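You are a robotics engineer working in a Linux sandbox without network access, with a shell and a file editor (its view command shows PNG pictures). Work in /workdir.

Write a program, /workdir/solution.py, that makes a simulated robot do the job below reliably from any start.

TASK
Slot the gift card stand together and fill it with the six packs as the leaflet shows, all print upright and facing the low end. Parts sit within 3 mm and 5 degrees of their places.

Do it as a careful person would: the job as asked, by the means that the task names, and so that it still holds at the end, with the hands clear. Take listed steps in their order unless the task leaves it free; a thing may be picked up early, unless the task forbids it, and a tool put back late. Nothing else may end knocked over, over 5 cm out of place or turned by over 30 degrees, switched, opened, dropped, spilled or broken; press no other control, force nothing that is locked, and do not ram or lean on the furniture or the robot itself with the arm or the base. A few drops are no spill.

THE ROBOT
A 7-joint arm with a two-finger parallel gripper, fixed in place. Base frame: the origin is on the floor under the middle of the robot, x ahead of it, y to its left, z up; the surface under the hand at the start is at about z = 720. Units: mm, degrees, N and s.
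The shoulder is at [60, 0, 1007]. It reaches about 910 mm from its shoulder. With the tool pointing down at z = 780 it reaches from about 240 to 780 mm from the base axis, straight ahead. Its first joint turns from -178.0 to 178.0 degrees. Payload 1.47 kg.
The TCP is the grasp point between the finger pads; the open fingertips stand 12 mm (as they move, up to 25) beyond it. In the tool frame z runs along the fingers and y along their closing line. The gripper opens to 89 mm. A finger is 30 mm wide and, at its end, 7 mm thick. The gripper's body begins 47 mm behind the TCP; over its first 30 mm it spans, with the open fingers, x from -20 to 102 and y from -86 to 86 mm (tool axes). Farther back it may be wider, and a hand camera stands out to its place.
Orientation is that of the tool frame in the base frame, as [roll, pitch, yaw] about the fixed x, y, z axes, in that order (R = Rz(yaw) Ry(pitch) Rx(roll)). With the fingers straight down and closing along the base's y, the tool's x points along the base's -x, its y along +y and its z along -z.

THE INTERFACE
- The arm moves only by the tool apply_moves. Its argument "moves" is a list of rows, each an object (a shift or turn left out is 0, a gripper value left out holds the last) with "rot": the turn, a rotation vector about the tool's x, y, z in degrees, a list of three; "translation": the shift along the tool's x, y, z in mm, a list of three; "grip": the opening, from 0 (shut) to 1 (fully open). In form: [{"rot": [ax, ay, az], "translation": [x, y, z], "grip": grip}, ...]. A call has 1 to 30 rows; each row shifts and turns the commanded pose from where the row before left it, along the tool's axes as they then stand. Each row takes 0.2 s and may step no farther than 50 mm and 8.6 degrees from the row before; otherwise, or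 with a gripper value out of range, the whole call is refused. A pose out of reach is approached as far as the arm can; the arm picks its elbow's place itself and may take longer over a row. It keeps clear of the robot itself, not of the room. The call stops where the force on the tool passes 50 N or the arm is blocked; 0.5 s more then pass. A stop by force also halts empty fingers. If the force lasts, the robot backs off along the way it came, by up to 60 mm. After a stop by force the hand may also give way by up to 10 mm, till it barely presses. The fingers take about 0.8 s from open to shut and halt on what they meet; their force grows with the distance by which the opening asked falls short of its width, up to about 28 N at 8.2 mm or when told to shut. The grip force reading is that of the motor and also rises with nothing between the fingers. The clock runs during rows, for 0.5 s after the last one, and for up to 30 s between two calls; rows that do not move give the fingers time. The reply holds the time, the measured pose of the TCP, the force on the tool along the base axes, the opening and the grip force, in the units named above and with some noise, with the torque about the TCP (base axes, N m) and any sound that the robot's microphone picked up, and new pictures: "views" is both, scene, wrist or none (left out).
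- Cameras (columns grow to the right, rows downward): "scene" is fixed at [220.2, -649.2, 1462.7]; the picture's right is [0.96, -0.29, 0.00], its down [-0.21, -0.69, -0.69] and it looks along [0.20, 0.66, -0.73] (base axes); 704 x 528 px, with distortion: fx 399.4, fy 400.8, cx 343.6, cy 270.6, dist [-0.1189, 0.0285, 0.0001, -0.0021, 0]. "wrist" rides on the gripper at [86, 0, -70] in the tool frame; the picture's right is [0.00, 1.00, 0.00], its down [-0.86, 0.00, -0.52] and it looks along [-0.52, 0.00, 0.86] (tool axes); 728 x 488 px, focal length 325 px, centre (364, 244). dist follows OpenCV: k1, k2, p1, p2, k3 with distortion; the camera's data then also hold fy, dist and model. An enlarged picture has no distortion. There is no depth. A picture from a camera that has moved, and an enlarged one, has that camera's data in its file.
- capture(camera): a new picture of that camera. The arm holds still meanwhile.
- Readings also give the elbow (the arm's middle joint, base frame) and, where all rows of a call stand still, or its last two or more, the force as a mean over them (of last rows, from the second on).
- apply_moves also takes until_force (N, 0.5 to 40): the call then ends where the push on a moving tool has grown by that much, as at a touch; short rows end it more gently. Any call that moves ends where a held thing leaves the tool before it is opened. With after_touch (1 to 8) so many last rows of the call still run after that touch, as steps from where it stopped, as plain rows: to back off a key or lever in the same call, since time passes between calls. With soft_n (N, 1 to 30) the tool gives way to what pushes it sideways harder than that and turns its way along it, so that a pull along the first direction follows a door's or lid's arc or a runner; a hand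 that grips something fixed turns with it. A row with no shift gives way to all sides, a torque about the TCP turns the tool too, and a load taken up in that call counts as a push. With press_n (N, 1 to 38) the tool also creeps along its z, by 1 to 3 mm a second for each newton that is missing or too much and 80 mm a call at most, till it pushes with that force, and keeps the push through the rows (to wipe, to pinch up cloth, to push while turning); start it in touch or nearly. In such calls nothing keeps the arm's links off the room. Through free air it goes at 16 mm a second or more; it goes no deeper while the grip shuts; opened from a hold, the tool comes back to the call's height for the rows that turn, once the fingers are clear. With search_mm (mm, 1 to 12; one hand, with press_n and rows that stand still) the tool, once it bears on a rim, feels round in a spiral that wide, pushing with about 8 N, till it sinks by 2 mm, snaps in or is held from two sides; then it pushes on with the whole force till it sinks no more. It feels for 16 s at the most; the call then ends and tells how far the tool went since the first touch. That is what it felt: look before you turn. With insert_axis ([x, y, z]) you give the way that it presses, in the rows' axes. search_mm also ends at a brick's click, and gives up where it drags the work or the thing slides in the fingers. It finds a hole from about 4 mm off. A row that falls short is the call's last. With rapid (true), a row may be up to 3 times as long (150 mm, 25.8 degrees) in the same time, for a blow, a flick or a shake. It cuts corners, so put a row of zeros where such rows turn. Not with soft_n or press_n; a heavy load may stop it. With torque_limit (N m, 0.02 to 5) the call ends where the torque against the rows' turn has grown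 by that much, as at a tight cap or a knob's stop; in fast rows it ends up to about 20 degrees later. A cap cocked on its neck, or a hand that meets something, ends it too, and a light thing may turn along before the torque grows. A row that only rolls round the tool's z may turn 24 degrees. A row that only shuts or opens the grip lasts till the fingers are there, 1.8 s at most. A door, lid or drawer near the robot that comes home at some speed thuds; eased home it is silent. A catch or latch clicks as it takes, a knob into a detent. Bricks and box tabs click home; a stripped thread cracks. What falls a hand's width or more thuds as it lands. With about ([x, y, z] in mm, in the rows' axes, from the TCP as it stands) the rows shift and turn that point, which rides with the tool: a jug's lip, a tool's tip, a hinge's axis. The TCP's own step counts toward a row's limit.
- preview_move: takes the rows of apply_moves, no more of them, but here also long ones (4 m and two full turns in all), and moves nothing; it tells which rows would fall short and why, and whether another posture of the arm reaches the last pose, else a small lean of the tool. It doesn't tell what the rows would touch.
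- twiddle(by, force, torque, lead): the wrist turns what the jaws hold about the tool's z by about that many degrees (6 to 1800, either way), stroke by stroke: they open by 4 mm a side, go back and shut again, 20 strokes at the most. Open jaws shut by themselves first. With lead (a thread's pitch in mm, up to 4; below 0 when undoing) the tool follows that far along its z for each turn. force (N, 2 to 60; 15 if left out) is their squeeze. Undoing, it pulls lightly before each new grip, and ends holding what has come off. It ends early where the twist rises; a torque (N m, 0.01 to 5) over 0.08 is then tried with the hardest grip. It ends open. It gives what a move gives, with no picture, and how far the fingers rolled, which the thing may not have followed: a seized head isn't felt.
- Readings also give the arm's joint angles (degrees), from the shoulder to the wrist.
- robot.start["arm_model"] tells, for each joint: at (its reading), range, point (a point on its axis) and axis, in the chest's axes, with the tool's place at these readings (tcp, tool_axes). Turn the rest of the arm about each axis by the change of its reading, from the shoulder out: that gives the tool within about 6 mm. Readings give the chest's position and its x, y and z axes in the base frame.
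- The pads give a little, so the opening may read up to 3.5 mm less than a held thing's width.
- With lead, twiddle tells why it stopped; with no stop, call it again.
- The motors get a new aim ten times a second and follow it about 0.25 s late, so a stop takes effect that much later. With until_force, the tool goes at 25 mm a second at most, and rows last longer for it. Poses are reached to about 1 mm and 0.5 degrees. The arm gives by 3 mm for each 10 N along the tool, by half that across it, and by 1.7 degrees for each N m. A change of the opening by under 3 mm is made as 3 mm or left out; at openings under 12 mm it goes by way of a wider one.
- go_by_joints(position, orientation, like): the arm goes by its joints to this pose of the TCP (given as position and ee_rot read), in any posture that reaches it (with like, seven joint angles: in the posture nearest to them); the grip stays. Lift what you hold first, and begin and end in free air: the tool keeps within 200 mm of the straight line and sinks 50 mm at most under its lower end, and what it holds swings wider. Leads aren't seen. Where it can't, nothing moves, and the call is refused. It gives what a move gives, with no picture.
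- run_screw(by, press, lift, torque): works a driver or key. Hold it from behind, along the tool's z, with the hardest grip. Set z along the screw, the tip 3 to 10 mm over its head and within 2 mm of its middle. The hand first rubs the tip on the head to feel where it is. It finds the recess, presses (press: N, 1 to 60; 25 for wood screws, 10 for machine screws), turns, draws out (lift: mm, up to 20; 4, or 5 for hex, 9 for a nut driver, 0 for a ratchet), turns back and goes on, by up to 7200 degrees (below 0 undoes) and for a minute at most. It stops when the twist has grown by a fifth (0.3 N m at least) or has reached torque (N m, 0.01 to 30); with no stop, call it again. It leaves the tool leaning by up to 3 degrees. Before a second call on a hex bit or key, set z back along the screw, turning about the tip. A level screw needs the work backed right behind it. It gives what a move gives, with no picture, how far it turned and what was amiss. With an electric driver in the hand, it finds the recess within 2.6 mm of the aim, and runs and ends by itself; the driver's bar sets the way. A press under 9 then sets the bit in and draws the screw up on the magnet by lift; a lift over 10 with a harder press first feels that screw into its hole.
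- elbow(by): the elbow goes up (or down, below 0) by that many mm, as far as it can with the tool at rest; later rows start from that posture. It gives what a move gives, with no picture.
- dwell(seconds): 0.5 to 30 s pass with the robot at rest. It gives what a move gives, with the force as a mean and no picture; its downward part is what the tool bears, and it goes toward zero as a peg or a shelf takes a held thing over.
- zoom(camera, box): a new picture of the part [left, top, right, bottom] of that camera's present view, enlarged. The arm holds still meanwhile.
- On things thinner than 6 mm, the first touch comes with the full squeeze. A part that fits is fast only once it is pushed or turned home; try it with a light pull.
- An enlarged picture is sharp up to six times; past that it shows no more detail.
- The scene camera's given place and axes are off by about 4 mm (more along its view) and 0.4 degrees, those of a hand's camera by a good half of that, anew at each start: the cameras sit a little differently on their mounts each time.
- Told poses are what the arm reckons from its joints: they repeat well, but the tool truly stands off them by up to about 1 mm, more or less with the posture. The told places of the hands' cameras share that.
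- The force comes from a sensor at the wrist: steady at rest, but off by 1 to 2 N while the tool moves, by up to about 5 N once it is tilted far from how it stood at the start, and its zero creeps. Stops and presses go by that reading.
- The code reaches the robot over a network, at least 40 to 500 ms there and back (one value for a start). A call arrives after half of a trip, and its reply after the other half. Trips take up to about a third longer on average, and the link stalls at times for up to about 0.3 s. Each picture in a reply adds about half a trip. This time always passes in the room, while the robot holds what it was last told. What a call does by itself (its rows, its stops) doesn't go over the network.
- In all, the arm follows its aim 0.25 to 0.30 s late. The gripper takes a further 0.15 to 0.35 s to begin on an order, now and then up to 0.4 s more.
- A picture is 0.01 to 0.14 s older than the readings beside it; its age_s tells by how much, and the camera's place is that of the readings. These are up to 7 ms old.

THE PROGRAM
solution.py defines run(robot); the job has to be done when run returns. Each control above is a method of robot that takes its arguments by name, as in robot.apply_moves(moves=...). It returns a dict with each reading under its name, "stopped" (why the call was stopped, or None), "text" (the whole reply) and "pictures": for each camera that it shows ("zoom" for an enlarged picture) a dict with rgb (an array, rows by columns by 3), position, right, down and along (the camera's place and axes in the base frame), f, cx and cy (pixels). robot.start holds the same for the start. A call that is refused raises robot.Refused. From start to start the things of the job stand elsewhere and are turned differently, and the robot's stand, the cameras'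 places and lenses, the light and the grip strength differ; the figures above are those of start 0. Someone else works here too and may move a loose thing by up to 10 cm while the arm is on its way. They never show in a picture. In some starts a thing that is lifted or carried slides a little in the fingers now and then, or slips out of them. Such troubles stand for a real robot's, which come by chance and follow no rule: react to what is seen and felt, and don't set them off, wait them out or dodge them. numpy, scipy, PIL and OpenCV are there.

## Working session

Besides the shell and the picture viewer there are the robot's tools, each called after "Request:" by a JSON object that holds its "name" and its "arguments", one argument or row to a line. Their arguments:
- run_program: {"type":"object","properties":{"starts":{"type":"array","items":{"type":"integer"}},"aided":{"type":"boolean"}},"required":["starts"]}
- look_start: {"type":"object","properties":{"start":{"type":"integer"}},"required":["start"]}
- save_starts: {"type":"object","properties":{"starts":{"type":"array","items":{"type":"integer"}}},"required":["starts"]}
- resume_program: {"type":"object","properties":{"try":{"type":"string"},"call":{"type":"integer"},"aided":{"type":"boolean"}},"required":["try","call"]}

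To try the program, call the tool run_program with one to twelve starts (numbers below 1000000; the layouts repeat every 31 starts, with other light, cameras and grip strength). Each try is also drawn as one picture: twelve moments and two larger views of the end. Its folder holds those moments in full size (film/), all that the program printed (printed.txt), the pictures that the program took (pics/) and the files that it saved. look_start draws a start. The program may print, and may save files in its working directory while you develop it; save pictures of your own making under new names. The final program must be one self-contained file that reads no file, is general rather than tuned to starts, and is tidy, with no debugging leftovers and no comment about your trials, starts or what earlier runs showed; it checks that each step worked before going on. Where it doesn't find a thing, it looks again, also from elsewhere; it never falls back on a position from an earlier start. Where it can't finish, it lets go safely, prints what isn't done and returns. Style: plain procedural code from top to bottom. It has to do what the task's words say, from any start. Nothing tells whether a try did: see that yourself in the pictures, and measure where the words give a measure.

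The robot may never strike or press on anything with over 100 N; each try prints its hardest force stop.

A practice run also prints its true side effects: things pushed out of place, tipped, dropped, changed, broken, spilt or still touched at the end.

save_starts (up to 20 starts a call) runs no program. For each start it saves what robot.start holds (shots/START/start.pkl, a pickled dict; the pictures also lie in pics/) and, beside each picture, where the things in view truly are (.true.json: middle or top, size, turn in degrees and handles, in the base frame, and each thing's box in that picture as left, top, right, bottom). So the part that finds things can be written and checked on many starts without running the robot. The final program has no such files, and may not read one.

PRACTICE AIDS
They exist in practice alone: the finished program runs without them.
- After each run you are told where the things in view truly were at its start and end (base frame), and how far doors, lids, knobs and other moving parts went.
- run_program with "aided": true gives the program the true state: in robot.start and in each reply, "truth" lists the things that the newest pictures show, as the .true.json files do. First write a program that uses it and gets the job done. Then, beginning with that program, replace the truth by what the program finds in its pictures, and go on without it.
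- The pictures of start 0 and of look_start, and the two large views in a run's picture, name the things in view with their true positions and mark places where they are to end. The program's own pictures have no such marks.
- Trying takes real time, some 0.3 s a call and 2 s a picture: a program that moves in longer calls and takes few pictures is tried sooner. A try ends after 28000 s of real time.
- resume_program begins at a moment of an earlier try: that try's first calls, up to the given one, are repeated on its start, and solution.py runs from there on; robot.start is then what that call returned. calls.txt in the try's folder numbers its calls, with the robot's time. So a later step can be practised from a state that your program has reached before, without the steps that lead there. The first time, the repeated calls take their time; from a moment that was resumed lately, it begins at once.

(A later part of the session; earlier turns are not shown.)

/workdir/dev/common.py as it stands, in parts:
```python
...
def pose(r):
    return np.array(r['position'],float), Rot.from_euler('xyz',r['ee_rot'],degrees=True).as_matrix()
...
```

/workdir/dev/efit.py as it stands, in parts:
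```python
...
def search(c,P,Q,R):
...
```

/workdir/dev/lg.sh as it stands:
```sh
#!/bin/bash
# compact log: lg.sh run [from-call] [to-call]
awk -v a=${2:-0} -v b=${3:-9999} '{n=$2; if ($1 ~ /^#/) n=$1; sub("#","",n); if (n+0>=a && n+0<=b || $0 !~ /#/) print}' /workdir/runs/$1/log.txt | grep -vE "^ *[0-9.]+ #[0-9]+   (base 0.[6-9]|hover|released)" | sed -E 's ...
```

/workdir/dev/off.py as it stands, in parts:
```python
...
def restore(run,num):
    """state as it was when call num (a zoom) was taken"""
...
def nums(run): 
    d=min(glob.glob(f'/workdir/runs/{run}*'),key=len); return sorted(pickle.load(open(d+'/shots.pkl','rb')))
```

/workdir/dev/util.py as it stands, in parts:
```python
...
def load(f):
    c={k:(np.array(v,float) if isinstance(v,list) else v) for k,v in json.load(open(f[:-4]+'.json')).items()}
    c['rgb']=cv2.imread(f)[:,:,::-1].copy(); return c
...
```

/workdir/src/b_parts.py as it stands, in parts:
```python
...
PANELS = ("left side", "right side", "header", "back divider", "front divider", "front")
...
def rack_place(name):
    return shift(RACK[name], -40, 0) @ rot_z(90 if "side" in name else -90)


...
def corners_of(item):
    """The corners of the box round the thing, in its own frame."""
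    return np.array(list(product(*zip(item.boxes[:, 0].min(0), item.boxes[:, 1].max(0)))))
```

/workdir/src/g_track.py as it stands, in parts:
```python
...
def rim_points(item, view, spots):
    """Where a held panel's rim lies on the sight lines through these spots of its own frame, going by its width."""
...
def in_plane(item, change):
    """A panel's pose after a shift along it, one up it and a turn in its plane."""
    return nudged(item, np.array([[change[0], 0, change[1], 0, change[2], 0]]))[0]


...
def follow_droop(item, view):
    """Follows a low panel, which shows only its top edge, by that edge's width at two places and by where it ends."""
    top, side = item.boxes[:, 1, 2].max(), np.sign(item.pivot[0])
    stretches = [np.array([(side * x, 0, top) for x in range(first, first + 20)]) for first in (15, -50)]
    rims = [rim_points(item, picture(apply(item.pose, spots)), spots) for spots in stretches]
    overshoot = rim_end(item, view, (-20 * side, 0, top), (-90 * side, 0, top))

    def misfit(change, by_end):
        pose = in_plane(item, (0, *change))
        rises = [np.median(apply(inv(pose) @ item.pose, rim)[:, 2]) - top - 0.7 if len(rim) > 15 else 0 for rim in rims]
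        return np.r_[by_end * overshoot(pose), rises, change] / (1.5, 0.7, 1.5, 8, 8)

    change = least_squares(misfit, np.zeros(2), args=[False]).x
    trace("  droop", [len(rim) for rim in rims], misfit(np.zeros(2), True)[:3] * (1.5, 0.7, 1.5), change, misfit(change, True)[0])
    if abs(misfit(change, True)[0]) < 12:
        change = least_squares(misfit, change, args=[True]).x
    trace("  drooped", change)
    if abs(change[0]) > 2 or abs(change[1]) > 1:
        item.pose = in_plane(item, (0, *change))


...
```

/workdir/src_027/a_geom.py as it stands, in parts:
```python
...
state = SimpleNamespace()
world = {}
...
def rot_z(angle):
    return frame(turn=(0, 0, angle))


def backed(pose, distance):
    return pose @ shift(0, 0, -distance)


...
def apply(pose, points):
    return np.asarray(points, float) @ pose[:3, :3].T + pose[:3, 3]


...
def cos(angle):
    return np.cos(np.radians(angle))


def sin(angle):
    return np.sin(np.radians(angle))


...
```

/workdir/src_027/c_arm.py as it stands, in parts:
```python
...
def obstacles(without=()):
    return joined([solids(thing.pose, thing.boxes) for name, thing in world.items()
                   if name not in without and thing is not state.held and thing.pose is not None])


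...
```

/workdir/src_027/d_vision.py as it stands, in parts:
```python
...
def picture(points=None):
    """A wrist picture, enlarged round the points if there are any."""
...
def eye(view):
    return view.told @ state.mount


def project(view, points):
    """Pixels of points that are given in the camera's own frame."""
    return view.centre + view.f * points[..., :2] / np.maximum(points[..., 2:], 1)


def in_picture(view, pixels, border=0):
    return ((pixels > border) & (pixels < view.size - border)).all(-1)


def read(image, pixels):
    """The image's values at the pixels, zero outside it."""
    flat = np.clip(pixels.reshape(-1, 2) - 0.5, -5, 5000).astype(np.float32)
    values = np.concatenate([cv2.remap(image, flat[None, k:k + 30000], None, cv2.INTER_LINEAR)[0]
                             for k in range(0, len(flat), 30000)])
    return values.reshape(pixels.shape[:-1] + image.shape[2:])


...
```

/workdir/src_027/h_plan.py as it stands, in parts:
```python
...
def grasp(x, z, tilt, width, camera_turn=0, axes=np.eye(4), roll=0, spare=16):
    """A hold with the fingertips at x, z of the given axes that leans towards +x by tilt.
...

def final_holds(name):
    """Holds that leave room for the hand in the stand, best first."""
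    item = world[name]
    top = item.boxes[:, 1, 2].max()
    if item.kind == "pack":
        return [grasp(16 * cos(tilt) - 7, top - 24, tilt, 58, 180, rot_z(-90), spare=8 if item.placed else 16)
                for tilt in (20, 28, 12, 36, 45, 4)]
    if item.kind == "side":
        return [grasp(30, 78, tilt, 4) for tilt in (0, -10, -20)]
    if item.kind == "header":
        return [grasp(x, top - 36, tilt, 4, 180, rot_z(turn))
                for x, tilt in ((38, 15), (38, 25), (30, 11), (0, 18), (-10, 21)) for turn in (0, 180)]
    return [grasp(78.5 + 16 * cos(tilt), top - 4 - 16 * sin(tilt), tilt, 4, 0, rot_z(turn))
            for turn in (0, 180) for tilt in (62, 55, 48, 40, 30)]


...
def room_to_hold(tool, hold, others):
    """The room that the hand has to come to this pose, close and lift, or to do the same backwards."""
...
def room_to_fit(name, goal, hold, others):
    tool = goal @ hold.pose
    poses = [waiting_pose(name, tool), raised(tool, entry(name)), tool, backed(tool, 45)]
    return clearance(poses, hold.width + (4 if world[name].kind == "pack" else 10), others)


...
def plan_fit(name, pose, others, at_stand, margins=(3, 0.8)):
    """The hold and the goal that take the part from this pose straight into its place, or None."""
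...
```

Request:
{"name": "run_program", "arguments": {
  "starts": [69,82,52,23,17,72],
  "aided": true
}}

```text
start 69: the program ran to its end; ended at 714 s after 420 calls; force stops 0; side effects: none; picture: runs/028_start69/film.png
truly, at the start (base frame, mm): stepped side panel middle [470.0, -205.0, 789.0], turned -90.0 degrees; stepped side panel middle [470.0, -251.0, 789.0], turned -90.0 degrees; low front panel middle [470.0, -297.0, 747.0], turned -180.0 degrees; divider panel middle [470.0, -343.0, 761.0], turned -180.0 degrees; divider panel middle [470.0, -389.0, 761.0], turned -180.0 degrees; tall header panel middle [470.0, -435.0, 805.0], turned -180.0 degrees; gift card pack middle [530.0, 212.0, 771.0], turned 116.0 degrees; gift card pack middle [622.0, 83.0, 771.0], turned 98.0 degrees; gift card pack middle [418.0, 250.0, 771.0], turned -177.0 degrees; gift card pack middle [639.0, -15.0, 771.0], turned 11.0 degrees; gift card pack middle [456.0, 71.0, 771.0], turned 41.0 degrees; gift card pack middle [720.0, 211.0, 729.0], turned 59.0 degrees
truly, at the end (base frame, mm): stepped side panel middle [509.0, 0.0, 797.0], turned -90.0 degrees; stepped side panel middle [509.0, -148.0, 797.0], turned -90.0 degrees; low front panel middle [471.0, -74.0, 763.0], turned -90.0 degrees; divider panel middle [497.0, -74.0, 777.0], turned -90.0 degrees; divider panel middle [523.0, -74.0, 805.0], turned -90.0 degrees; tall header panel middle [548.0, -75.0, 877.0], turned -90.0 degrees; gift card pack middle [530.0, 212.0, 771.0], turned 116.0 degrees; gift card pack middle [622.0, 83.0, 771.0], turned 98.0 degrees; gift card pack middle [418.0, 250.0, 771.0], turned -177.0 degrees; gift card pack middle [639.0, -15.0, 771.0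], turned 11.0 degrees; gift card pack middle [456.0, 71.0, 771.0], turned 41.0 degrees; gift card pack middle [720.0, 211.0, 729.0], turned 59.0 degrees; stepped stand base middle [510.0, -75.0, 771.0], turned -90.0 degrees; card stand kit board middle [510.0, -75.0, 732.0], turned -90.0 degrees
Not in place: purple, teal, orange, green, red, blue
real 788 {'apply_moves': 477, 'go_by_joints': 101, 'zoom': 103}

start 82: the program ran to its end; ended at 897 s after 468 calls; force stops 0; side effects: none; picture: runs/028_start82/film.png
truly, at the start (base frame, mm): stepped side panel middle [470.0, -305.0, 789.0], turned -90.0 degrees; stepped side panel middle [470.0, -351.0, 789.0], turned -90.0 degrees; low front panel middle [470.0, -397.0, 747.0], turned -180.0 degrees; divider panel middle [470.0, -443.0, 761.0], turned -180.0 degrees; divider panel middle [470.0, -489.0, 761.0], turned -180.0 degrees; tall header panel middle [470.0, -535.0, 805.0], turned -180.0 degrees; gift card pack middle [642.0, 27.0, 771.0], turned -158.0 degrees; gift card pack middle [704.0, 141.0, 729.0], turned -26.0 degrees; gift card pack middle [387.0, 48.0, 771.0], turned -174.0 degrees; gift card pack middle [624.0, -93.0, 771.0], turned 95.0 degrees; gift card pack middle [388.0, -87.0, 771.0], turned -112.0 degrees; gift card pack middle [647.0, 183.0, 771.0], turned -27.0 degrees; stepped stand base middle [510.0, -175.0, 771.0], turned -90.0 degrees; card stand kit board middle [510.0, -175.0, 732.0], turned -90.0 degrees
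truly, at the end (base frame, mm): stepped side panel middle [509.0, -100.0, 797.0], turned -90.0 degrees; stepped side panel middle [509.0, -249.0, 797.0], turned -90.0 degrees; low front panel middle [536.0, -300.0, 746.0], turned -157.0 degrees; divider panel middle [496.0, -174.0, 777.0], turned -90.0 degrees; divider panel middle [522.0, -174.0, 805.0], turned 90.0 degrees; tall header panel middle [548.0, -175.0, 877.0], turned -90.0 degrees; gift card pack middle [642.0, 27.0, 771.0], turned -159.0 degrees; gift card pack middle [704.0, 141.0, 729.0], turned -26.0 degrees; gift card pack middle [387.0, 48.0, 771.0], turned -175.0 degrees; gift card pack middle [624.0, -93.0, 771.0], turned 95.0 degrees; gift card pack middle [388.0, -87.0, 771.0], turned -112.0 degrees; gift card pack middle [647.0, 183.0, 771.0], turned -27.0 degrees; stepped stand base middle [509.0, -175.0, 771.0], turned -90.0 degrees; card stand kit board middle [510.0, -175.0, 732.0], turned -90.0 degrees
Not in place: front, purple, teal, orange, green, red, blue
real 968 {'apply_moves': 582, 'go_by_joints': 136, 'zoom': 120}

start 52: the program ran to its end; ended at 864 s after 504 calls; force stops 0; side effects: none; picture: runs/028_start52/film.png
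truly, at the start (base frame, mm): stepped side panel middle [548.0, 187.0, 789.0], turned -45.0 degrees; stepped side panel middle [581.0, 155.0, 789.0], turned -45.0 degrees; low front panel middle [613.0, 122.0, 747.0], turned -135.0 degrees; divider panel middle [646.0, 90.0, 761.0], turned -135.0 degrees; divider panel middle [678.0, 57.0, 761.0], turned -135.0 degrees; tall header panel middle [711.0, 25.0, 805.0], turned -135.0 degrees; gift card pack middle [324.0, 577.0, 771.0], turned -112.0 degrees; gift card pack middle [407.0, 464.0, 771.0], turned 31.0 degrees; gift card pack middle [134.0, 567.0, 729.0], turned 53.0 degrees; gift card pack middle [455.0, 539.0, 771.0], turned -79.0 degrees; gift card pack middle [307.0, 294.0, 771.0], turned -110.0 degrees; gift card pack middle [500.0, 472.0, 771.0], turned -82.0 degrees; stepped stand base middle [484.0, 307.0, 771.0], turned -45.0 degrees; card stand kit board middle [484.0, 307.0, 732.0], turned -45.0 degrees
truly, at the end (base frame, mm): stepped side panel middle [430.0, 361.0, 797.0], turned -45.0 degrees; stepped side panel middle [535.0, 256.0, 797.0], turned -45.0 degrees; low front panel middle [455.0, 281.0, 763.0], turned -45.0 degrees; divider panel middle [473.0, 300.0, 777.0], turned -45.0 degrees; divider panel middle [492.0, 318.0, 805.0], turned -45.0 degrees; tall header panel middle [510.0, 335.0, 877.0], turned -45.0 degrees; gift card pack middle [324.0, 577.0, 771.0], turned -112.0 degrees; gift card pack middle [407.0, 464.0, 771.0], turned 31.0 degrees; gift card pack middle [204.0, 449.0, 738.0], turned 105.0 degrees; gift card pack middle [455.0, 539.0, 771.0], turned -79.0 degrees; gift card pack middle [307.0, 294.0, 771.0], turned -110.0 degrees; gift card pack middle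 [500.0, 472.0, 771.0], turned -82.0 degrees; stepped stand base middle [483.0, 308.0, 771.0], turned -45.0 degrees; card stand kit board middle [484.0, 308.0, 732.0], turned -45.0 degrees
Not in place: purple, teal, orange, green, red, blue
real 1017 {'apply_moves': 667, 'go_by_joints': 104, 'zoom': 106}

start 23: the program ran to its end; ended at 700 s after 451 calls; force stops 0; side effects: none; picture: runs/028_start23/film.png
truly, at the start (base frame, mm): stepped side panel middle [583.0, 223.0, 789.0], turned -45.0 degrees; stepped side panel middle [616.0, 190.0, 789.0], turned -45.0 degrees; low front panel middle [648.0, 158.0, 747.0], turned -135.0 degrees; divider panel middle [681.0, 125.0, 761.0], turned -135.0 degrees; divider panel middle [713.0, 92.0, 761.0], turned -135.0 degrees; tall header panel middle [746.0, 60.0, 805.0], turned -135.0 degrees; gift card pack middle [477.0, 546.0, 771.0], turned 84.0 degrees; gift card pack middle [400.0, 426.0, 771.0], turned -169.0 degrees; gift card pack middle [298.0, 417.0, 771.0], turned -30.0 degrees; gift card pack middle [551.0, 464.0, 771.0], turned 119.0 degrees; gift card pack middle [337.0, 346.0, 771.0], turned -161.0 degrees; gift card pack middle [377.0, 602.0, 771.0], turned -171.0 degrees; stepped stand base middle [520.0, 343.0, 771.0], turned -45.0 degrees; card stand kit board middle [520.0, 343.0, 732.0], turned -45.0 degrees
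truly, at the end (base frame, mm): stepped side panel middle [467.0, 395.0, 797.0], turned -45.0 degrees; stepped side panel middle [572.0, 290.0, 797.0], turned -45.0 degrees; low front panel middle [491.0, 315.0, 763.0], turned -45.0 degrees; divider panel middle [511.0, 333.0, 777.0], turned -45.0 degrees; divider panel middle [529.0, 351.0, 805.0], turned 135.0 degrees; tall header panel middle [547.0, 370.0, 877.0], turned -45.0 degrees; gift card pack middle [477.0, 546.0, 771.0], turned 84.0 degrees; gift card pack middle [400.0, 426.0, 771.0], turned -169.0 degrees; gift card pack middle [299.0, 417.0, 771.0], turned -30.0 degrees; gift card pack middle [209.0, 482.0, 771.0], turned -46.0 degrees; gift card pack middle [337.0, 346.0, 771.0], turned -161.0 degrees; gift card pack middle [377.0, 602.0, 771.0], turned -171.0 degrees; stepped stand base middle [520.0, 343.0, 771.0], turned -45.0 degrees; card stand kit board middle [520.0, 343.0, 732.0], turned -45.0 degrees; card stand leaflet middle [589.0, 674.0, 853.0], turned -43.0 degrees
Not in place: purple, teal, orange, green, red, blue
real 810 {'apply_moves': 512, 'go_by_joints': 106, 'zoom': 78}

start 17: the program ran to its end; ended at 811 s after 498 calls; force stops 0; side effects: none; picture: runs/028_start17/film.png
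truly, at the start (base frame, mm): stepped side panel middle [513.0, 223.0, 789.0], turned -45.0 degrees; stepped side panel middle [545.0, 190.0, 789.0], turned -45.0 degrees; low front panel middle [578.0, 158.0, 747.0], turned -135.0 degrees; divider panel middle [610.0, 125.0, 761.0], turned -135.0 degrees; divider panel middle [643.0, 92.0, 761.0], turned -135.0 degrees; tall header panel middle [675.0, 60.0, 805.0], turned -135.0 degrees; gift card pack middle [413.0, 614.0, 762.0], turned 145.0 degrees; gift card pack middle [555.0, 467.0, 762.0], turned 132.0 degrees; gift card pack middle [143.0, 626.0, 733.0], turned 166.0 degrees; gift card pack middle [205.0, 656.0, 767.0], turned 126.0 degrees; gift card pack middle [183.0, 494.0, 771.0], turned -12.0 degrees; gift card pack middle [405.0, 503.0, 771.0], turned 153.0 degrees
truly, at the end (base frame, mm): stepped side panel middle [396.0, 395.0, 797.0], turned -45.0 degrees; stepped side panel middle [501.0, 290.0, 797.0], turned -45.0 degrees; low front panel middle [421.0, 315.0, 763.0], turned -45.0 degrees; divider panel middle [439.0, 334.0, 777.0], turned -45.0 degrees; divider panel middle [457.0, 353.0, 805.0], turned -45.0 degrees; tall header panel middle [475.0, 370.0, 877.0], turned -45.0 degrees; gift card pack middle [413.0, 614.0, 762.0], turned 145.0 degrees; gift card pack middle [143.0, 626.0, 729.0], turned 166.0 degrees; gift card pack middle [205.0, 657.0, 767.0], turned 127.0 degrees; gift card pack middle [183.0, 494.0, 771.0], turned -12.0 degrees; gift card pack middle [405.0, 503.0, 771.0], turned 153.0 degrees; stepped stand base middle [449.0, 343.0, 771.0], turned -45.0 degrees; card stand kit board middle [449.0, 343.0, 732.0], turned -45.0 degrees
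Not in place: purple, teal, orange, green, red, blue
real 899 {'apply_moves': 571, 'go_by_joints': 132, 'zoom': 85}

start 72: the program ran to its end; ended at 733 s after 423 calls; force stops 0; side effects: none; picture: runs/028_start72/film.png
truly, at the start (base frame, mm): stepped side panel middle [654.0, 152.0, 789.0], turned -45.0 degrees; stepped side panel middle [687.0, 119.0, 789.0], turned -45.0 degrees; low front panel middle [719.0, 87.0, 747.0], turned -135.0 degrees; divider panel middle [752.0, 54.0, 761.0], turned -135.0 degrees; divider panel middle [784.0, 22.0, 761.0], turned -135.0 degrees; tall header panel middle [817.0, -11.0, 805.0], turned -135.0 degrees; gift card pack middle [492.0, 391.0, 771.0], turned -128.0 degrees; gift card pack middle [615.0, 414.0, 771.0], turned -47.0 degrees; gift card pack middle [337.0, 349.0, 771.0], turned -122.0 degrees; gift card pack middle [420.0, 612.0, 771.0], turned -134.0 degrees; gift card pack middle [399.0, 336.0, 771.0], turned -143.0 degrees; gift card pack middle [542.0, 532.0, 771.0], turned 91.0 degrees; stepped stand base middle [590.0, 272.0, 771.0], turned -45.0 degrees; card stand kit board middle [590.0, 272.0, 732.0], turned -45.0 degrees
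truly, at the end (base frame, mm): stepped side panel middle [537.0, 325.0, 797.0], turned -45.0 degrees; stepped side panel middle [641.0, 220.0, 797.0], turned -45.0 degrees; low front panel middle [561.0, 245.0, 763.0], turned -45.0 degrees; divider panel middle [580.0, 264.0, 777.0], turned 135.0 degrees; divider panel middle [598.0, 282.0, 805.0], turned 135.0 degrees; tall header panel middle [617.0, 301.0, 877.0], turned -45.0 degrees; gift card pack middle [492.0, 391.0, 771.0], turned -128.0 degrees; gift card pack middle [615.0, 414.0, 771.0], turned -47.0 degrees; gift card pack middle [337.0, 349.0, 771.0], turned -122.0 degrees; gift card pack middle [420.0, 612.0, 771.0], turned -134.0 degrees; gift card pack middle [399.0, 337.0, 771.0], turned -143.0 degrees; gift card pack middle [542.0, 532.0, 771.0], turned 91.0 degrees; stepped stand base middle [590.0, 272.0, 771.0], turned -45.0 degrees; card stand kit board middle [590.0, 272.0, 732.0], turned -45.0 degrees
Not in place: purple, teal, orange, green, red, blue
real 847 {'apply_moves': 494, 'go_by_joints': 122, 'zoom': 95}
```

```bash
cd /workdir/dev; grep -n "PART front w" ../runs/028_start82/log.txt | cut -c1-80; W=150 ./lg.sh 028_start82 335 | grep -v "touch r" | head -60
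```

```text
186: 756.5 #400 PART front w4 z[-0.88, 0.0, -0.47] cam[-0.5, 0.0, 0.9] plumb62
 638.5 #335 down 0 e[-0.8,-0.3,1.5] r[0.1,0.2,0.1] F[0,-1.5,-0.4] T[0.08,-0.03,0.24] w4.0 
 638.5 #338 droop [60,60] [-0.13 0.89 0.23] [1.6 -0.56] -0.30
 638.5 #338 drooped [1.42 -0.43]
 638.5 #338 above 1.47
 652.9 #345 placed right side 0.63 [-0.3,0.5,0] [0,-0.1,-0.3]
 652.9 #345 placed left side 0.57 [-0.3,0.3,0.1] [-0.2,0,-0.1]
 652.9 #345 placed back divider 0.83 [0.9,0.2,-0.1] [0,0.1,0.2]
 652.9 #345 placed header 0.80 [-0.5,0,0.4] [0,0,0.2]
 652.9 #345 PART front divider w4 z[-0.88,0,-0.47] cam[-0.5,0,0.9] plumb62
 664.3 #350 standoff 0.88 [0.4,-1.2,0] [-0.2,0,-0.1]
 672.5 #353 gripped 4.00 25.40
 684.1 #361 droop [60,60] [12.35 -2.85 -5.76] [0.32 -2.43] -0.47
 684.1 #361 drooped [0.03 -2.23]
 698.6 #369 droop [60,60] [1.87 -0.09 -0.62] [0.33 -0.38] 0.25
 698.6 #369 drooped [0.45 -0.48]
 705.5 #370 REGRIP e[0,-0.4,-0.4] r[0.3,-0.1,0.1] F[0.6,-1.7,1.7] T[-0.14,-0.01,0.04] w4.0 STOP
 710.6 #373 gripped 4.00 26.10
 722.0 #381 droop [60,60] [0.92 -0.14 -0.56] [0.32 -0.35] -0.33
 722.0 #381 drooped [0.11 -0.2]
 726.4 #385 droop [60,60] [0.64 0.15 -0.18] [0.5 -0.28] -0.03
 726.4 #385 drooped [0.49 -0.26]
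 740.4 #389 down 0 e[0,-0.3,1.1] r[0,0.2,-0.4] F[0.2,-0.5,-1.3] T[-0.03,0.1,-0.04] w4.0 
 740.4 #392 droop [60,60] [0.48 0.17 3.11] [-2.92 2.57] 6.64
 740.4 #392 drooped [0.61 -0.13]
 740.4 #392 above 1.81
 756.5 #400 placed right side 0.58 [0.3,0.1,-0.1] [0.2,0,-0.1]
 756.5 #400 placed front divider 0.83 [0.5,0.3,-0.2] [-0.1,-0.3,0.3]
 756.5 #400 placed left side 0.65 [-0.3,0,0] [0.1,-0.1,0]
 756.5 #400 placed header 0.78 [0.1,-0.2,0.3] [0.1,0.1,0]
 756.5 #400 PART front w4 z[-0.88,0,-0.47] cam[-0.5,0,0.9] plumb62
 766.4 #406 standoff 0.86 [0.3,-1.6,-0.1] [-0.6,0,-0.1]
 774.3 #409 gripped 4.00 25.60
 #412 go_by_joints: heard: thud | stopped: the held thing left the tool; the commanded pose is now the measured one
 782.5 #412 NO ROUTE True
 782.5 #412 NO ROUTE True
 782.5 #412 NO ROUTE True
 782.5 #412 NO ROUTE True
 782.5 #412 NO ROUTE True
 782.5 #412 NO ROUTE True
 782.5 #412 NO ROUTE True
 782.5 #412 NO ROUTE True
 782.5 #412 NO ROUTE True
 782.5 #412 NO ROUTE True
 782.5 #412 NO ROUTE True
 782.5 #412 NO ROUTE True
 782.5 #412 NO ROUTE True
 782.5 #412 NO ROUTE True
 782.5 #412 NO ROUTE True
 782.5 #412 NO ROUTE True
 782.5 #412 NO ROUTE True
 782.5 #412 NO ROUTE True
 782.5 #412 LOST front F[0.1,0.2,-0.5] T[-0.03,0.02,0.01] w0.0 STOP
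 834.4 #443 found front [0.17,0.17,0.31,0.26,0.22,0.18,0.21] [12.1,-21.8,15.2] [0,0,-4.8]
 834.4 #443 print green [nan nan 0 0] 0 False
 881.1 #467 found front [0.18,0.26,0.31,0.25,0.08,0.08,0.62] [140.9,31.2,11.8] [-52.9,-68.1,98.2]
 881.1 #467 print green [nan nan 0 0] 0 False
 881.1 #467 PART front None
```

```bash
cd /workdir/dev; for s in 69 82 52 23 17 72; do echo == $s; W=140 ./lg.sh 028_start$s | grep -E "TEST|FORK|forked|RIM|REGRIP|NO ROUTE|LOST|Error" | sed -E 's/ r\[[^]]*\] F/ F/; s/ T\[[^]]*\]//' | cut -d' ' -f3- | tr '\n' ';' | cut -c1-1100; echo; done
```

```text
== 69
#65 REGRIP e[0.7,0.8,0.5] F[0,0,0.8] w4.0 STOP;#114 REGRIP e[-0.5,1.9,-0.2] F[0,0.1,0.7] w4.0 STOP;#158 TEST LEAN right side -7;#179 REGRIP e[0.5,0.5,0.4] F[-0.1,0.2,0.4] w4.0 STOP;#193 FORK right side [-6.7 -0.44];#207 forked e[0.2,0.2,-0.5] F[-0.1,0.5,-0.5] w4.0 ;#264 REGRIP e[1.4,0.1,-0.1] F[-0.2,-0.3,0.4] w4.0 STOP;#319 REGRIP e[0.7,0.6,0.2] F[-0.5,-0.6,0.8] w4.0 STOP;#389 REGRIP e[1.4,-0.2,0.1] F[0,-1,1.4] w4.0 STOP;

== 82
#63 REGRIP e[2,1.1,0.7] F[0.2,-0.1,0.4] w4.0 STOP;#112 REGRIP e[0.2,1.1,0.2] F[0.5,0.5,0.1] w4.0 STOP;#156 FORK right side [16.58 -0.06];#171 forked e[-0.7,0.5,-1.3] F[0.7,0.5,-1.1] w4.0 ;#182 FORK right side [-7.21 0.45];#196 forked e[-0.1,0.6,0.3] F[0.6,0.2,-1.2] w4.0 ;#207 TEST LEAN right side -14;#228 REGRIP e[0.5,1,1.1] F[0.5,-0.3,0.2] w4.0 STOP;#242 FORK right side [-6.91 0.54];#256 forked e[0.5,-0.3,-0.2] F[0.2,0.1,-1.4] w4.0 ;#315 REGRIP e[0,0.6,-0.4] F[0.3,-1.2,1.2] w4.0 STOP;#370 REGRIP e[0,-0.4,-0.4] F[0.6,-1.7,1.7] w4.0 STOP;#412 NO ROUTE True;#412 NO ROUTE True;#412 NO ROUTE True;#412 NO ROUTE True;#412 NO ROUTE True;#412 NO ROUTE True;#412 NO ROUTE True;#412 NO ROUTE True;#412 NO ROUTE True;#412 NO ROUTE True;#412 NO ROUTE True;#412 NO ROUTE True;#412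 NO ROUTE True;#412 NO ROUTE True;#412 NO ROUTE True;#412 NO ROUTE True;#412 NO ROUTE True;#412 NO ROUTE True;#412 LOST front F[0.1,0.2,-0.5] w0.0 STOP;

== 52
#82 REGRIP e[0.9,0.7,0.6] F[-0.4,0.1,0.4] w3.9 STOP;#131 REGRIP e[0.6,0.5,0.9] F[-0.2,0.1,-0.1] w3.9 STOP;#198 TEST LEAN left side -14;#212 TEST LEAN right side -7;#235 REGRIP e[0.5,-0.1,0.5] F[0.1,0.1,0.2] w3.9 STOP;#249 FORK left side [-17.16 0.39];#263 forked e[1.4,0.3,-0.1] F[-0.1,0.1,-0.6] w3.9 ;#274 FORK right side [-6.39 0.06];#288 forked e[-0.2,0.1,0.3] F[0.1,-0.1,-0.5] w3.9 ;#346 REGRIP e[-0.7,0.4,-0.2] F[0.2,-0.2,0.1] w3.9 STOP;#402 REGRIP e[0.5,0.6,-0.1] F[-0.4,0.1,0.1] w3.9 STOP;#473 REGRIP e[-0.7,-0.7,-0.3] F[0.3,0.3,-0.1] w3.9 STOP;

== 23
#82 REGRIP e[0.7,0,0.1] F[-0.1,-0.1,0.7] w4.0 STOP;#141 REGRIP e[0.9,0.1,-0.2] F[-0.2,-0.2,0.7] w4.0 STOP;#185 TEST LEAN left side -14;#199 TEST LEAN right side 7;#199 NO ROUTE True;#199 NO ROUTE True;#206 REGRIP e[1.2,-0.5,0.4] F[0.2,-0.1,0.8] w4.0 STOP;#220 FORK left side [-16.78 0.1];#234 forked e[1.1,0.2,0.3] F[-0.4,-0.5,-0.9] w4.0 ;#294 REGRIP e[0.2,-1.4,-0.3] F[-0.4,-0.8,0.9] w4.0 STOP;#349 REGRIP e[0.9,-0.7,-0.3] F[-0.1,-0.9,0.8] w4.0 STOP;#420 REGRIP e[0.2,0.8,-0.2] F[-0.5,-0.2,0.6] w4.0 STOP;

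== 17
#63 REGRIP e[-0.3,0,-0.3] F[0.2,-0.6,0.8] w3.9 STOP;#111 REGRIP e[1.4,-0.3,0.1] F[0.1,-0.8,0.4] w3.9 STOP;#155 TEST LEAN right side -14;#169 TEST LEAN left side 14;#190 REGRIP e[-0.9,1.2,0.2] F[0,-0.6,1.3] w3.9 STOP;#204 FORK left side [6.72 0.66];#211 RIM 3 [0.1 2.52];#222 FORK left side [5.62 0.48];#236 forked e[0.4,-0.3,-0.5] F[0,-0.4,-0.6] w3.9 ;#247 FORK right side [-6.72 -0.5];#261 forked e[0.2,0.5,0] F[0.1,-0.4,-0.5] w3.9 ;#319 REGRIP e[0.1,-0.9,0] F[0.4,-0.6,1.2] w3.9 STOP;#393 REGRIP e[-0.6,0.2,0.1] F[0.7,-0.7,1] w3.9 STOP;#464 REGRIP e[0.2,0.5,-0.2] F[0.2,-0.8,1.7] w3.9 STOP;

== 72
#64 REGRIP e[1.4,-1,0.1] F[-0.5,-0.1,0] w4.0 STOP;#123 REGRIP e[0.7,-0.2,0.6] F[-0.6,0,0] w4.0 STOP;#175 NO ROUTE False;#175 NO ROUTE True;#178 TEST LEAN right side 14;#178 NO ROUTE True;#178 NO ROUTE True;#185 REGRIP e[-0.8,0.9,1.5] F[-0.6,0.4,-0.4] w4.0 STOP;#248 REGRIP e[1.5,0.2,-2.5] F[-0.1,0,0.2] w4.0 STOP;#301 NO ROUTE True;#301 NO ROUTE True;#301 NO ROUTE True;#301 NO ROUTE True;#301 NO ROUTE True;#301 NO ROUTE True;#301 NO ROUTE True;#301 NO ROUTE True;#301 NO ROUTE True;#301 NO ROUTE True;#301 NO ROUTE True;#301 NO ROUTE True;#301 LOST front divider F[-0.6,0,-0.4] w0.0 STOP;#376 NO ROUTE True;#376 NO ROUTE True;#392 REGRIP e[0,0.5,-3.4] F[-0.4,-0.3,1.7] w4.0 ;#396 NO ROUTE True;#396 NO ROUTE True;
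```

```bash
cd /workdir/dev; cat > s2.py <<'EOF'
"""per carry: true displacement of the held thing's middle at the first hold check against the hold as taken"""
from off import *
import collections,re
res=collections.defaultdict(list); lost=collections.Counter(); n_c=collections.Counter()
for d in sorted(glob.glob('../runs/02[0-8]_*')):
    run=os.path.basename(d)
    if not os.path.exists(d+'/shots.pkl'): continue
    shots=pickle.load(open(d+'/shots.pkl','rb')); prev=None; ev=[]
    log=open(d+'/log.txt').read()
    for m in re.finditer(r'#(\d+)\s+LOST (.*?) F.* w(\S+)',log):
        k=m[2] if m[2] in PANELS else 'pack'; lost[k]+=1; ev.append(f"LOST {m[2]}#{m[1]}")
    for n in sorted(shots):
        sh=shots[n]; h=sh['held'][0] if sh['held'] else None
        if h and h!=prev and sh['truth']:
            w=sh['world'][h]; it=SimpleNamespace(**w); c=apply(w['pose'],corners_of(it).mean(0)); n_c[w['kind']]+=1
            ts=[t for t in sh['truth'] if w['kind'] in t['name']]
            if ts:
                t=min(ts,key=lambda t:norm(t['centre']-c)); dd=t['centre']-c
                if norm(dd)>6 and norm(dd)<60: ev.append(f"{h}#{n} {dd[2]:.0f}/{norm(dd[:2]):.0f}/t{t['tilt']}"); res[w['kind']].append(round(dd[2]))
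        prev=h
    if ev: print(run,'; '.join(ev))
print(n_c,lost); print({k:sorted(v) for k,v in res.items()})
EOF
python3 s2.py | cut -c1-220
```

```text
020_start10 LOST front#158; LOST green#287; LOST green#320; LOST blue#425; front divider#138 -11/3/t6
020_start13 LOST teal#206; LOST teal#293; LOST green#388; LOST blue#490
020_start20 header#96 -6/3/t4; purple#197 -20/1/t1; purple#213 -16/2/t1; orange#254 -6/0/t1
020_start24 LOST blue#52; LOST red#325; front divider#185 -16/2/t1
020_start9 LOST red#339; LOST blue#417
022_start1 LOST front#226; blue#40 -7/0/t89
022_start12 right side#76 -16/1/t0; red#289 -8/1/t1
022_start24 LOST front#220
023_start1 LOST purple#249
023_start24 LOST teal#38; LOST blue#71
023_start4 back divider#129 -11/3/t0
024_start1 LOST blue#431; right side#79 -27/1/t0; header#108 -12/2/t0; front#230 -12/1/t7
024_start23 back divider#169 -20/4/t1; blue#424 -11/2/t1
024_start24 LOST green#350; left side#86 -21/3/t2
025_start15 LOST red#453
025_start17 left side#84 -6/3/t4; back divider#282 -7/13/t4; front divider#382 -7/30/t7
025_start28 LOST green#343
026_start34 front#228 -8/0/t5
026_start38 LOST teal#364; LOST orange#464; front#250 -9/1/t3
026_start49 LOST red#490; green#390 -8/5/t7
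026_start52 orange#54 14/6/t80; header#151 -17/6/t0
027_start52 LOST orange#417; orange#54 15/4/t79; header#196 -6/3/t4; red#513 -7/1/t0; blue#538 -7/1/t1
027_start62 LOST blue#453; LOST blue#497; right side#82 -28/0/t0
027_start65 LOST blue#404; header#124 -7/2/t4; back divider#165 -7/1/t4
027_start69 front#218 -21/1/t1
027_start72 header#125 -10/5/t6; front#291 -7/2/t4
027_start75 LOST blue#410; LOST blue#471; blue#516 -6/1/t0
027_start80 front divider#206 -12/0/t1
027_start82 LOST header#214
028_start23 front divider#338 -16/2/t1
028_start52 orange#54 13/5/t78
028_start69 left side#53 -14/1/t1; header#152 -10/3/t6
028_start72 LOST front divider#301; header#173 -6/3/t3
028_start82 LOST front#412
Counter({'pack': 445, 'side': 127, 'divider': 117, 'header': 61, 'front': 54}) Counter({'pack': 27, 'front': 4, 'header': 1, 'front divider': 1})
{'divider': [-20, -16, -16, -12, -11, -11, -7, -7, -7], 'header': [-17, -12, -10, -10, -7, -6, -6, -6], 'pack': [-20, -16, -11, -8, -8, -7, -7, -7, -6, -6, 13, 14, 15], 'side': [-28, -27, -21, -16, -14, -6], 'front': [-2
```

```bash
cd /workdir/dev; for a in "020_start10 150 160" "022_start1 205 228" "022_start24 200 222" "028_start72 292 345"; do echo == $a; W=130 ./lg.sh $a | grep -v "NO ROUTE\|print" | head -14; done; grep -n "return \[grasp(7" ../src_02[024]/h_plan.py
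```

```text
== 020_start10 150 160
 331.8 #151 placed left side 0.57 [-0.6,0.4,0.1] [-0.7,-0.1,-0.1]
 331.8 #151 placed right side 0.65 [0.1,0.5,0.1] [-0.4,0.1,-0.1]
 331.8 #151 placed front divider 0.84 [1,0.2,0.3] [-0.1,0.3,0.2]
 331.8 #151 PART front w4 z[-0.5,0,-0.87] cam[-0.9,0,0.5] plumb30
 340.2 #154 standoff 0.92 [0.1,0.1,0] [0.1,0,0]
 347.1 #157 gripped 4.00 25.50
 #158 apply_moves: stopped in row 6: the held thing left the tool; the commanded pose is now the measured one
 348.8 #158 LOST front F[0.6,-0.5,0.6] T[0.02,0.08,0.06] w0.0 STOP
== 022_start1 205 228
 444.6 #207 UNWIND 250 1320 [106.7,20.4,-125.7,127.7,-93,-65.1,74.4]
 #208 apply_moves: out of reach,approached as far as the arm can: row 14 (row 14: joint 1,5 at its end (1 is at the shoulder); sho
 #209 apply_moves: out of reach,approached as far as the arm can: row 1 (row 1: joint 1,5 at its end (1 is at the shoulder); short
 449.4 #209 UNWIND 250 1320 [176.4,-63.1,-119.5,40.5,-174.7,-87.4,94.3]
 #210 apply_moves: out of reach,approached as far as the arm can: row 1 (row 1: joint 1,5 at its end (1 is at the shoulder); short
 464.6 #215 UNWIND 250 1320 [161.5,-36.5,-112.3,81.3,-156.2,-57,-115.4]
 #216 apply_moves: out of reach,approached as far as the arm can: row 13 (row 13: joint 1,5,7 at its end (1 is at the shoulder); s
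 #217 apply_moves: out of reach,approached as far as the arm can: row 1 (row 1: joint 1,5,7 at its end (1 is at the shoulder); sho
 469.1 #217 UNWIND 250 1320 [175.7,-56,-110.1,54.6,-176.5,-76.6,-173.7]
 #218 apply_moves: out of reach,approached as far as the arm can: row 1 (row 1: joint 1,5,7 at its end (1 is at the shoulder); sho
 #219 apply_moves: out of reach,approached as far as the arm can: row 1 (row 1: joint 1,5,7 at its end (1 is at the shoulder); sho
 #220 apply_moves: out of reach,approached as far as the arm can: row 1 (row 1: joint 1,5,7 at its end (1 is at the shoulder); sho
 #221 apply_moves: out of reach,approached as far as the arm can: row 1 (row 1: joint 1,5,7 at its end (1 is at the shoulder); sho
 #222 apply_moves: out of reach,approached as far as the arm can: row 1 (row 1: joint 1,5,7 at its end (1 is at the shoulder); sho
== 022_start24 200 222
 485.0 #205 UNWIND 250 1320 [99.3,22.5,-119.8,119.8,-101.3,-67.7,84.8]
 #206 apply_moves: out of reach,approached as far as the arm can: row 14 (row 14: joint 6 at its end (1 is at the shoulder); short
 #207 apply_moves: out of reach,approached as far as the arm can: row 1 (row 1: joint 5,6 at its end (1 is at the shoulder); short
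 #210 apply_moves: out of reach,approached as far as the arm can: row 14 (row 14: joint 5,6,7 at its end (1 is at the shoulder); s
 #211 apply_moves: out of reach,approached as far as the arm can: row 2 (row 2: joint 5,7 at its end (1 is at the shoulder); short
 #212 apply_moves: out of reach,approached as far as the arm can: row 1 (row 1: joint 5,7 at its end (1 is at the shoulder); short
 #213 apply_moves: out of reach,approached as far as the arm can: row 1 (row 1: joint 5,7 at its end (1 is at the shoulder); short
 #214 apply_moves: out of reach,approached as far as the arm can: row 1 (row 1: joint 5,7 at its end (1 is at the shoulder); short
 #215 apply_moves: out of reach,approached as far as the arm can: row 1 (row 1: joint 5,7 at its end (1 is at the shoulder); short
 #216 apply_moves: out of reach,approached as far as the arm can: row 1 (row 1: joint 5,7 at its end (1 is at the shoulder); short
 #217 apply_moves: out of reach,approached as far as the arm can: row 1 (row 1: joint 5,7 at its end (1 is at the shoulder); short
 #218 apply_moves: out of reach,approached as far as the arm can: row 1 (row 1: joint 5,7 at its end (1 is at the shoulder); short
 #219 apply_moves: out of reach,approached as far as the arm can: row 1 (row 1: joint 5,7 at its end (1 is at the shoulder); short
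 #220 apply_moves: out of reach,approached as far as the arm can: row 1 (row 1: joint 5,7 at its end (1 is at the shoulder); short
== 028_start72 292 345
 510.8 #295 droop [60,57] [0 1.1 0.4] [1.68 -0.5] 0.00
 510.8 #295 drooped [1.68 -0.5]
 #301 apply_moves: heard: thud | stopped in row 13: the held thing left the tool; the commanded pose is now the measured one
 528.1 #301 LOST front divider F[-0.6,0,-0.4] T[-0.01,-0.06,-0.09] w0.0 STOP
 573.6 #332 found front divider [0.6,0.45,0.27,0.41,0.21,0.27,0.44] [287,-39.2,0.2] [-0.2,-0.2,-88.6]
 573.6 #332 PART front divider w4 z[-0.74,0,-0.67] cam[-0.7,0,0.7] plumb48
 593.6 #337 standoff 0.80 [-0.3,1.6,0] [-0.4,0,-0.9]
 600.7 #340 gripped 4.00 26.30
../src_020/h_plan.py:25:    return [grasp(78.5 + 16 * cos(tilt), top - 4 - 16 * sin(tilt), tilt, 4, 0, rot_z(turn))
../src_022/h_plan.py:25:    return [grasp(78.5 + 16 * cos(tilt), top - 4 - 16 * sin(tilt), tilt, 4, 0, rot_z(turn))
../src_024/h_plan.py:25:    return [grasp(78.5 + 16 * cos(tilt), top - 4 - 16 * sin(tilt), tilt, 4, 0, rot_z(turn))
```

```bash
cd /workdir/dev; cat > k4.py <<'EOF'
from off import *
import re
E=[]
for run in sys.argv[1:]:
    shots=pickle.load(open(f'../runs/{run}/shots.pkl','rb')); L=open(f'../runs/{run}/log.txt').read().split('\n')
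    for a,b in zip(L,L[1:]):
        m=re.search(r'#(\d+)\s+drooped \[(.*?)\]',b)
        if not m: continue
        n=int(m[1]); ch=np.array(m[2].split(),float); sh=shots[n]; it=SimpleNamespace(**sh['world'][sh['held'][0]]); top=it.boxes[:,1,2].max()
        ts=[t for k in (n-2,n-1,n) for t in shots[k]['truth'] if it.kind in t['name']]
        if not ts: continue
        P=in_plane(it,(0,*ch)); c=apply(P,(0,0,top/2)); t=min(ts,key=lambda t:norm(t['centre']-c))
        tl=np.degrees(np.arcsin((t['foot_top_z'][1]-t['foot_top_z'][0]-top)/180)); et=abs(np.degrees(np.arcsin(P[2,0])))
        dz=t['centre'][2]-c[2]; E.append((dz,tl-et))
        if abs(dz+0.9)>1.6 or abs(tl-et)>1 or abs(ch).max()>2: print(run,n,a.split('droop')[1],'->',ch,f'dz {dz:.1f} tilt true {tl:.1f} est {et:.1f}')
E=np.array(E); print(len(E),E.mean(0).round(2),E.std(0).round(2))
EOF
python3 k4.py 028_start{69,82,52,23,17,72}
```

```text
028_start69 275  [60, 60] [10 -1.27 -4.05] [1.5 -2.26] 0.09 -> [ 1.55 -2.3 ] dz -1.3 tilt true 1.9 est 2.4
028_start82 361  [60, 60] [12.35 -2.85 -5.76] [0.32 -2.43] -0.47 -> [ 0.03 -2.23] dz -0.8 tilt true 2.2 est 2.1
028_start23 306  [60, 60] [14.17 -3.53 -6.87] [-0.12 -2.61] -0.18 -> [-0.21 -2.54] dz -0.2 tilt true 2.5 est 2.5
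028_start23 340  [60, 60] [33.7 -15.83 -17.69] [-12.99 -1.81] -0.62 -> [-13.41  -1.54] dz 0.5 tilt true 1.0 est 1.6
028_start23 360  [60, 60] [0 -2.8 -5.52] [-0.25 -2.03] 0.00 -> [-0.25 -2.03] dz -0.2 tilt true 1.9 est 2.1
028_start23 435  [60, 60] [13.52 -4.06 -7.04] [-0.72 -2.47] -0.72 -> [-1.16 -2.16] dz 0.2 tilt true 3.2 est 2.5
028_start72 264  [60, 57] [0.19 1.46 0.74] [2.07 -0.53] 0.58 -> [ 2.37 -0.77] dz -0.9 tilt true 0.0 est 0.6
028_start72 353  [60, 57] [0 -4.12 -9.55] [0.18 -3.53] 0.00 -> [ 0.18 -3.53] dz -0.6 tilt true 4.5 est 3.7
028_start72 391  [60, 3] [0 -7.17 0] [-2.51 -3.42] 0.00 -> [-2.51 -3.42] dz -1.7 tilt true 6.7 est 3.4
028_start72 403  [60, 3] [0 -12.44 0] [-4.32 -5.82] 0.00 -> [-4.32 -5.82] dz -1.8 tilt true 10.9 est 5.8
028_start72 407  [60, 60] [0 1 -5.11] [5.74 -4.12] 0.00 -> [ 5.74 -4.12] dz -1.3 tilt true 5.1 est 4.0
028_start72 413  [60, 60] [0 1.57 2.97] [0.01 1.23] 0.00 -> [0.01 1.23] dz -1.3 tilt true 0.0 est 1.1
84 [-0.75  0.01] [0.67 0.76]
```

```bash
cd /workdir; python3 - <<'EOF'
def sub(f,a,b):
    s=open(f).read(); assert s.count(a)==1,(f,a,s.count(a)); open(f,'w').write(s.replace(a,b))
h='src/h_plan.py'; g='src/g_track.py'
sub(h,'''    return [grasp(78.5 + 16 * cos(tilt), top - 4 - 16 * sin(tilt), tilt, 4, 0, rot_z(turn))
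            for turn in (0, 180) for tilt in (62, 55, 48, 40, 30)]
''','''    return [end_hold(top, tilt, turn) for tilts in ((64, 56), (48, 40, 30)) for tilt in tilts for turn in (0, 180)]
''')
sub(h,'''def final_holds(name):''','''def end_hold(top, tilt, turn):
    """A hold on the end of a low panel that covers as much of its height as the side panel and the board allow."""
    z = max(2, top - 38) + 16 * sin(tilt)
    return grasp(78 + min(16 * sin(tilt), top - 8 - z) * cos(tilt) / sin(tilt), z, tilt, 4, 0, rot_z(turn))


def final_holds(name):''')
sub(h,'''    tool = goal @ hold.pose
    poses''','''    tool = backed(goal @ hold.pose, 4 if world[name].kind in ("divider", "front") else 0)
    poses''')
sub(g,'''    stretches = [np.array([(side * x, 0, top) for x in range(first, first + 20)]) for first in (15, -50)]
    rims = [rim_points(item, picture(apply(item.pose, spots)), spots) for spots in stretches]
''','''    spots = np.array([(side * x, 0, top) for x in range(34, -51, -1)])
    seen = max(20, in_picture(view, project(view, apply(inv(eye(view)) @ item.pose, spots)), 10).sum())
    rims = [rim_points(item, picture(apply(item.pose, part)), part) for part in (spots[:20], spots[seen - 20:seen])]
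''')
s=open(h).read()
s=s.replace("for tilts in ((64, 56), (48, 40, 30)) for tilt in tilts for turn in (0, 180)]","for tilt in (64, 56, 48, 40, 30) for turn in (0, 180)]")
open(h,'w').write(s)
EOF
cd dev; cat > p1.py <<'EOF'
"""which hold is planned for the low panels at each recorded start"""
from off import *
import re
for d in sorted(glob.glob('../runs/02[5-8]_*')):
    run=os.path.basename(d); out=[]; ks=nums(run)
    for l in open(d+'/log.txt'):
        m=re.search(r'#(\d+) PART (back divider|front divider|front) w4 z\[(.*?),.*plumb(\d+)',l)
        if m and not any(m[2]+':' in o and o.startswith(m[2]+':') for o in out):
            n=int(m[1]); restore(run,[k for k in ks if k>n][0]); state.held=None; name=m[2]
            world[name].pose=world['board'].pose@rack_place(name); world[name].tried=[]
            others=obstacles([name]); p=plan_fit(name,world[name].pose,others,others)
            if p:
                t=world[name].pose@p[0].pose
                out.append(f"{name}: {m[4]}{'+' if float(m[3])<0 else '-'}->{np.degrees(np.arccos(-t[2,2])):.0f}{'+' if p[0].pose[0,2]<0 else '-'} ({room_to_hold(t,p[0],others):.1f},{room_to_fit(name,p[1],p[0],others):.1f})")
            else: out.append(name+': NONE')
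    print(run,' | '.join(out))
EOF
time python3 p1.py
```

```text
025_start15 back divider: 55+->64+ (21.1,2.5) | front divider: 62+->56+ (21.2,3.4) | front: 62+->64+ (1.8,1.9)
025_start16 back divider: 62+->64+ (19.3,2.3) | front divider: 62+->64+ (19.4,1.7) | front: 62+->64+ (1.8,1.3)
025_start17 back divider: 62+->64+ (20.2,2.4) | front divider: 62+->64+ (20.4,3.8) | front: 62+->64+ (1.8,2.2)
025_start19 back divider: 62+->64+ (19.8,2.0) | front divider: 62+->64+ (19.9,1.8) | front: 62+->64+ (1.8,1.7)
025_start21 back divider: 62+->64+ (19.5,2.8) | front divider: 62+->64+ (19.8,2.6) | front: 62+->64+ (1.8,2.2)
025_start22 back divider: 62+->64+ (19.9,2.0) | front divider: 62+->56+ (20.0,2.5) | front: 62+->64+ (1.8,2.1)
025_start25 back divider: 62+->64+ (18.7,2.8) | front divider: 62+->64+ (18.8,2.1) | front: 55+->64+ (0.9,1.9)
025_start26 back divider: 62+->56+ (19.2,2.4) | front divider: 62+->64+ (20.3,2.2) | front: 62+->64+ (1.8,2.0)
025_start27 back divider: 62+->64+ (19.4,2.8) | front divider: 62+->64+ (19.7,2.5) | front: 62+->64+ (1.8,2.3)
025_start28 back divider: 62+->64+ (20.0,3.0) | front divider: 62+->56+ (20.2,2.7) | front: 62+->64+ (1.8,2.1)
025_start30 back divider: 62+->64+ (19.5,2.7) | front divider: 62+->64+ (19.7,2.1) | front: 62+->64+ (1.8,1.5)
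026_start17 back divider: 62+->64+ (19.1,2.7) | front divider: 62+->64+ (19.1,3.6) | front: 62+->64+ (0.9,1.7)
026_start30 back divider: 62+->64+ (18.6,2.6) | front divider: 62+->64+ (19.0,1.9) | front: 62+->64+ (1.8,1.8)
026_start31 back divider: 62+->64+ (19.1,2.4) | front divider: 62+->56+ (19.1,2.5) | front: 62+->64+ (1.8,2.9)
026_start34 back divider: 62+->64+ (19.2,2.7) | front divider: 62+->64+ (19.4,2.2) | front: 62+->64+ (1.8,1.5)
026_start36 back divider: 62+->64+ (18.9,2.5) | front divider: 62+->64+ (19.0,2.0) | front: 40+->64+ (0.9,1.6)
026_start38 back divider: 62+->64+ (18.9,2.1) | front divider: 62+->64+ (19.5,2.4) | front: 62+->64+ (1.8,2.3)
026_start47 back divider: 62+->64+ (19.0,2.4) | front divider: 62+->64+ (19.2,1.9) | front: 62+->64+ (1.8,1.7)
026_start49 back divider: 62+->64+ (19.1,2.3) | front divider: 62+->64+ (19.3,2.0) | front: 62+->64+ (1.8,1.9)
026_start51 back divider: 62+->64+ (19.0,2.2) | front divider: 62+->64+ (19.2,1.5) | front: 62+->64+ (1.8,2.3)
026_start52 
027_start52 back divider: 62+->64+ (19.0,2.6) | front divider: 62+->64+ (19.4,3.4) | front: 62+->64+ (1.8,2.3)
027_start62 back divider: 62+->64+ (18.8,3.1) | front divider: 62+->56+ (18.9,2.2) | front: 62+->64+ (1.8,2.7)
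027_start65 back divider: 62+->64+ (19.1,2.9) | front divider: 62+->64+ (19.5,2.8) | front: 62+->64+ (1.8,2.6)
027_start67 back divider: 62+->64+ (19.0,2.9) | front divider: 62+->64+ (19.2,2.3) | front: 40+->64+ (0.9,2.4)
027_start69 back divider: 62+->64+ (19.2,2.5) | front divider: 62+->64+ (19.5,1.9) | front: 62+->64+ (1.8,2.0)
027_start72 back divider: 62+->64+ (19.1,1.7) | front divider: 48+->40+ (19.5,1.9) | front: 40+->30+ (1.6,2.0)
027_start75 back divider: 62+->64+ (18.8,2.6) | front divider: 62+->64+ (18.8,3.1) | front: 62+->64+ (1.8,2.6)
027_start80 back divider: 62+->64+ (19.1,2.2) | front divider: 62+->64+ (19.2,2.8) | front: 62+->64+ (0.9,2.3)
027_start82 
027_start88 back divider: 62+->56+ (19.0,2.6) | front divider: 62+->64+ (19.4,1.8) | front: 62+->64+ (1.8,2.0)
028_start17 back divider: 62+->64+ (19.2,2.2) | front divider: 62+->64+ (19.1,2.7) | front: 62+->64+ (0.9,2.4)
028_start23 back divider: 62+->64+ (19.0,2.6) | front divider: 55+->56+ (19.2,2.1) | front: 62+->64+ (1.8,2.1)
028_start52 back divider: 62+->64+ (18.9,2.0) | front divider: 62+->64+ (19.3,3.0) | front: 62+->64+ (1.8,2.5)
028_start69 back divider: 62+->64+ (18.8,2.2) | front divider: 62+->64+ (19.0,2.5) | front: 62+->64+ (1.8,2.3)
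028_start72 back divider: 62+->64+ (19.2,2.0) | front divider: 48+->40+ (19.6,2.8) | front: 40+->40+ (1.7,2.6)
028_start82 back divider: 62+->64+ (18.8,2.1) | front divider: 62+->64+ (18.9,1.6) | front: 62+->64+ (1.8,2.8)
real	0m15.255s
user	0m14.759s
sys	0m0.405s
```

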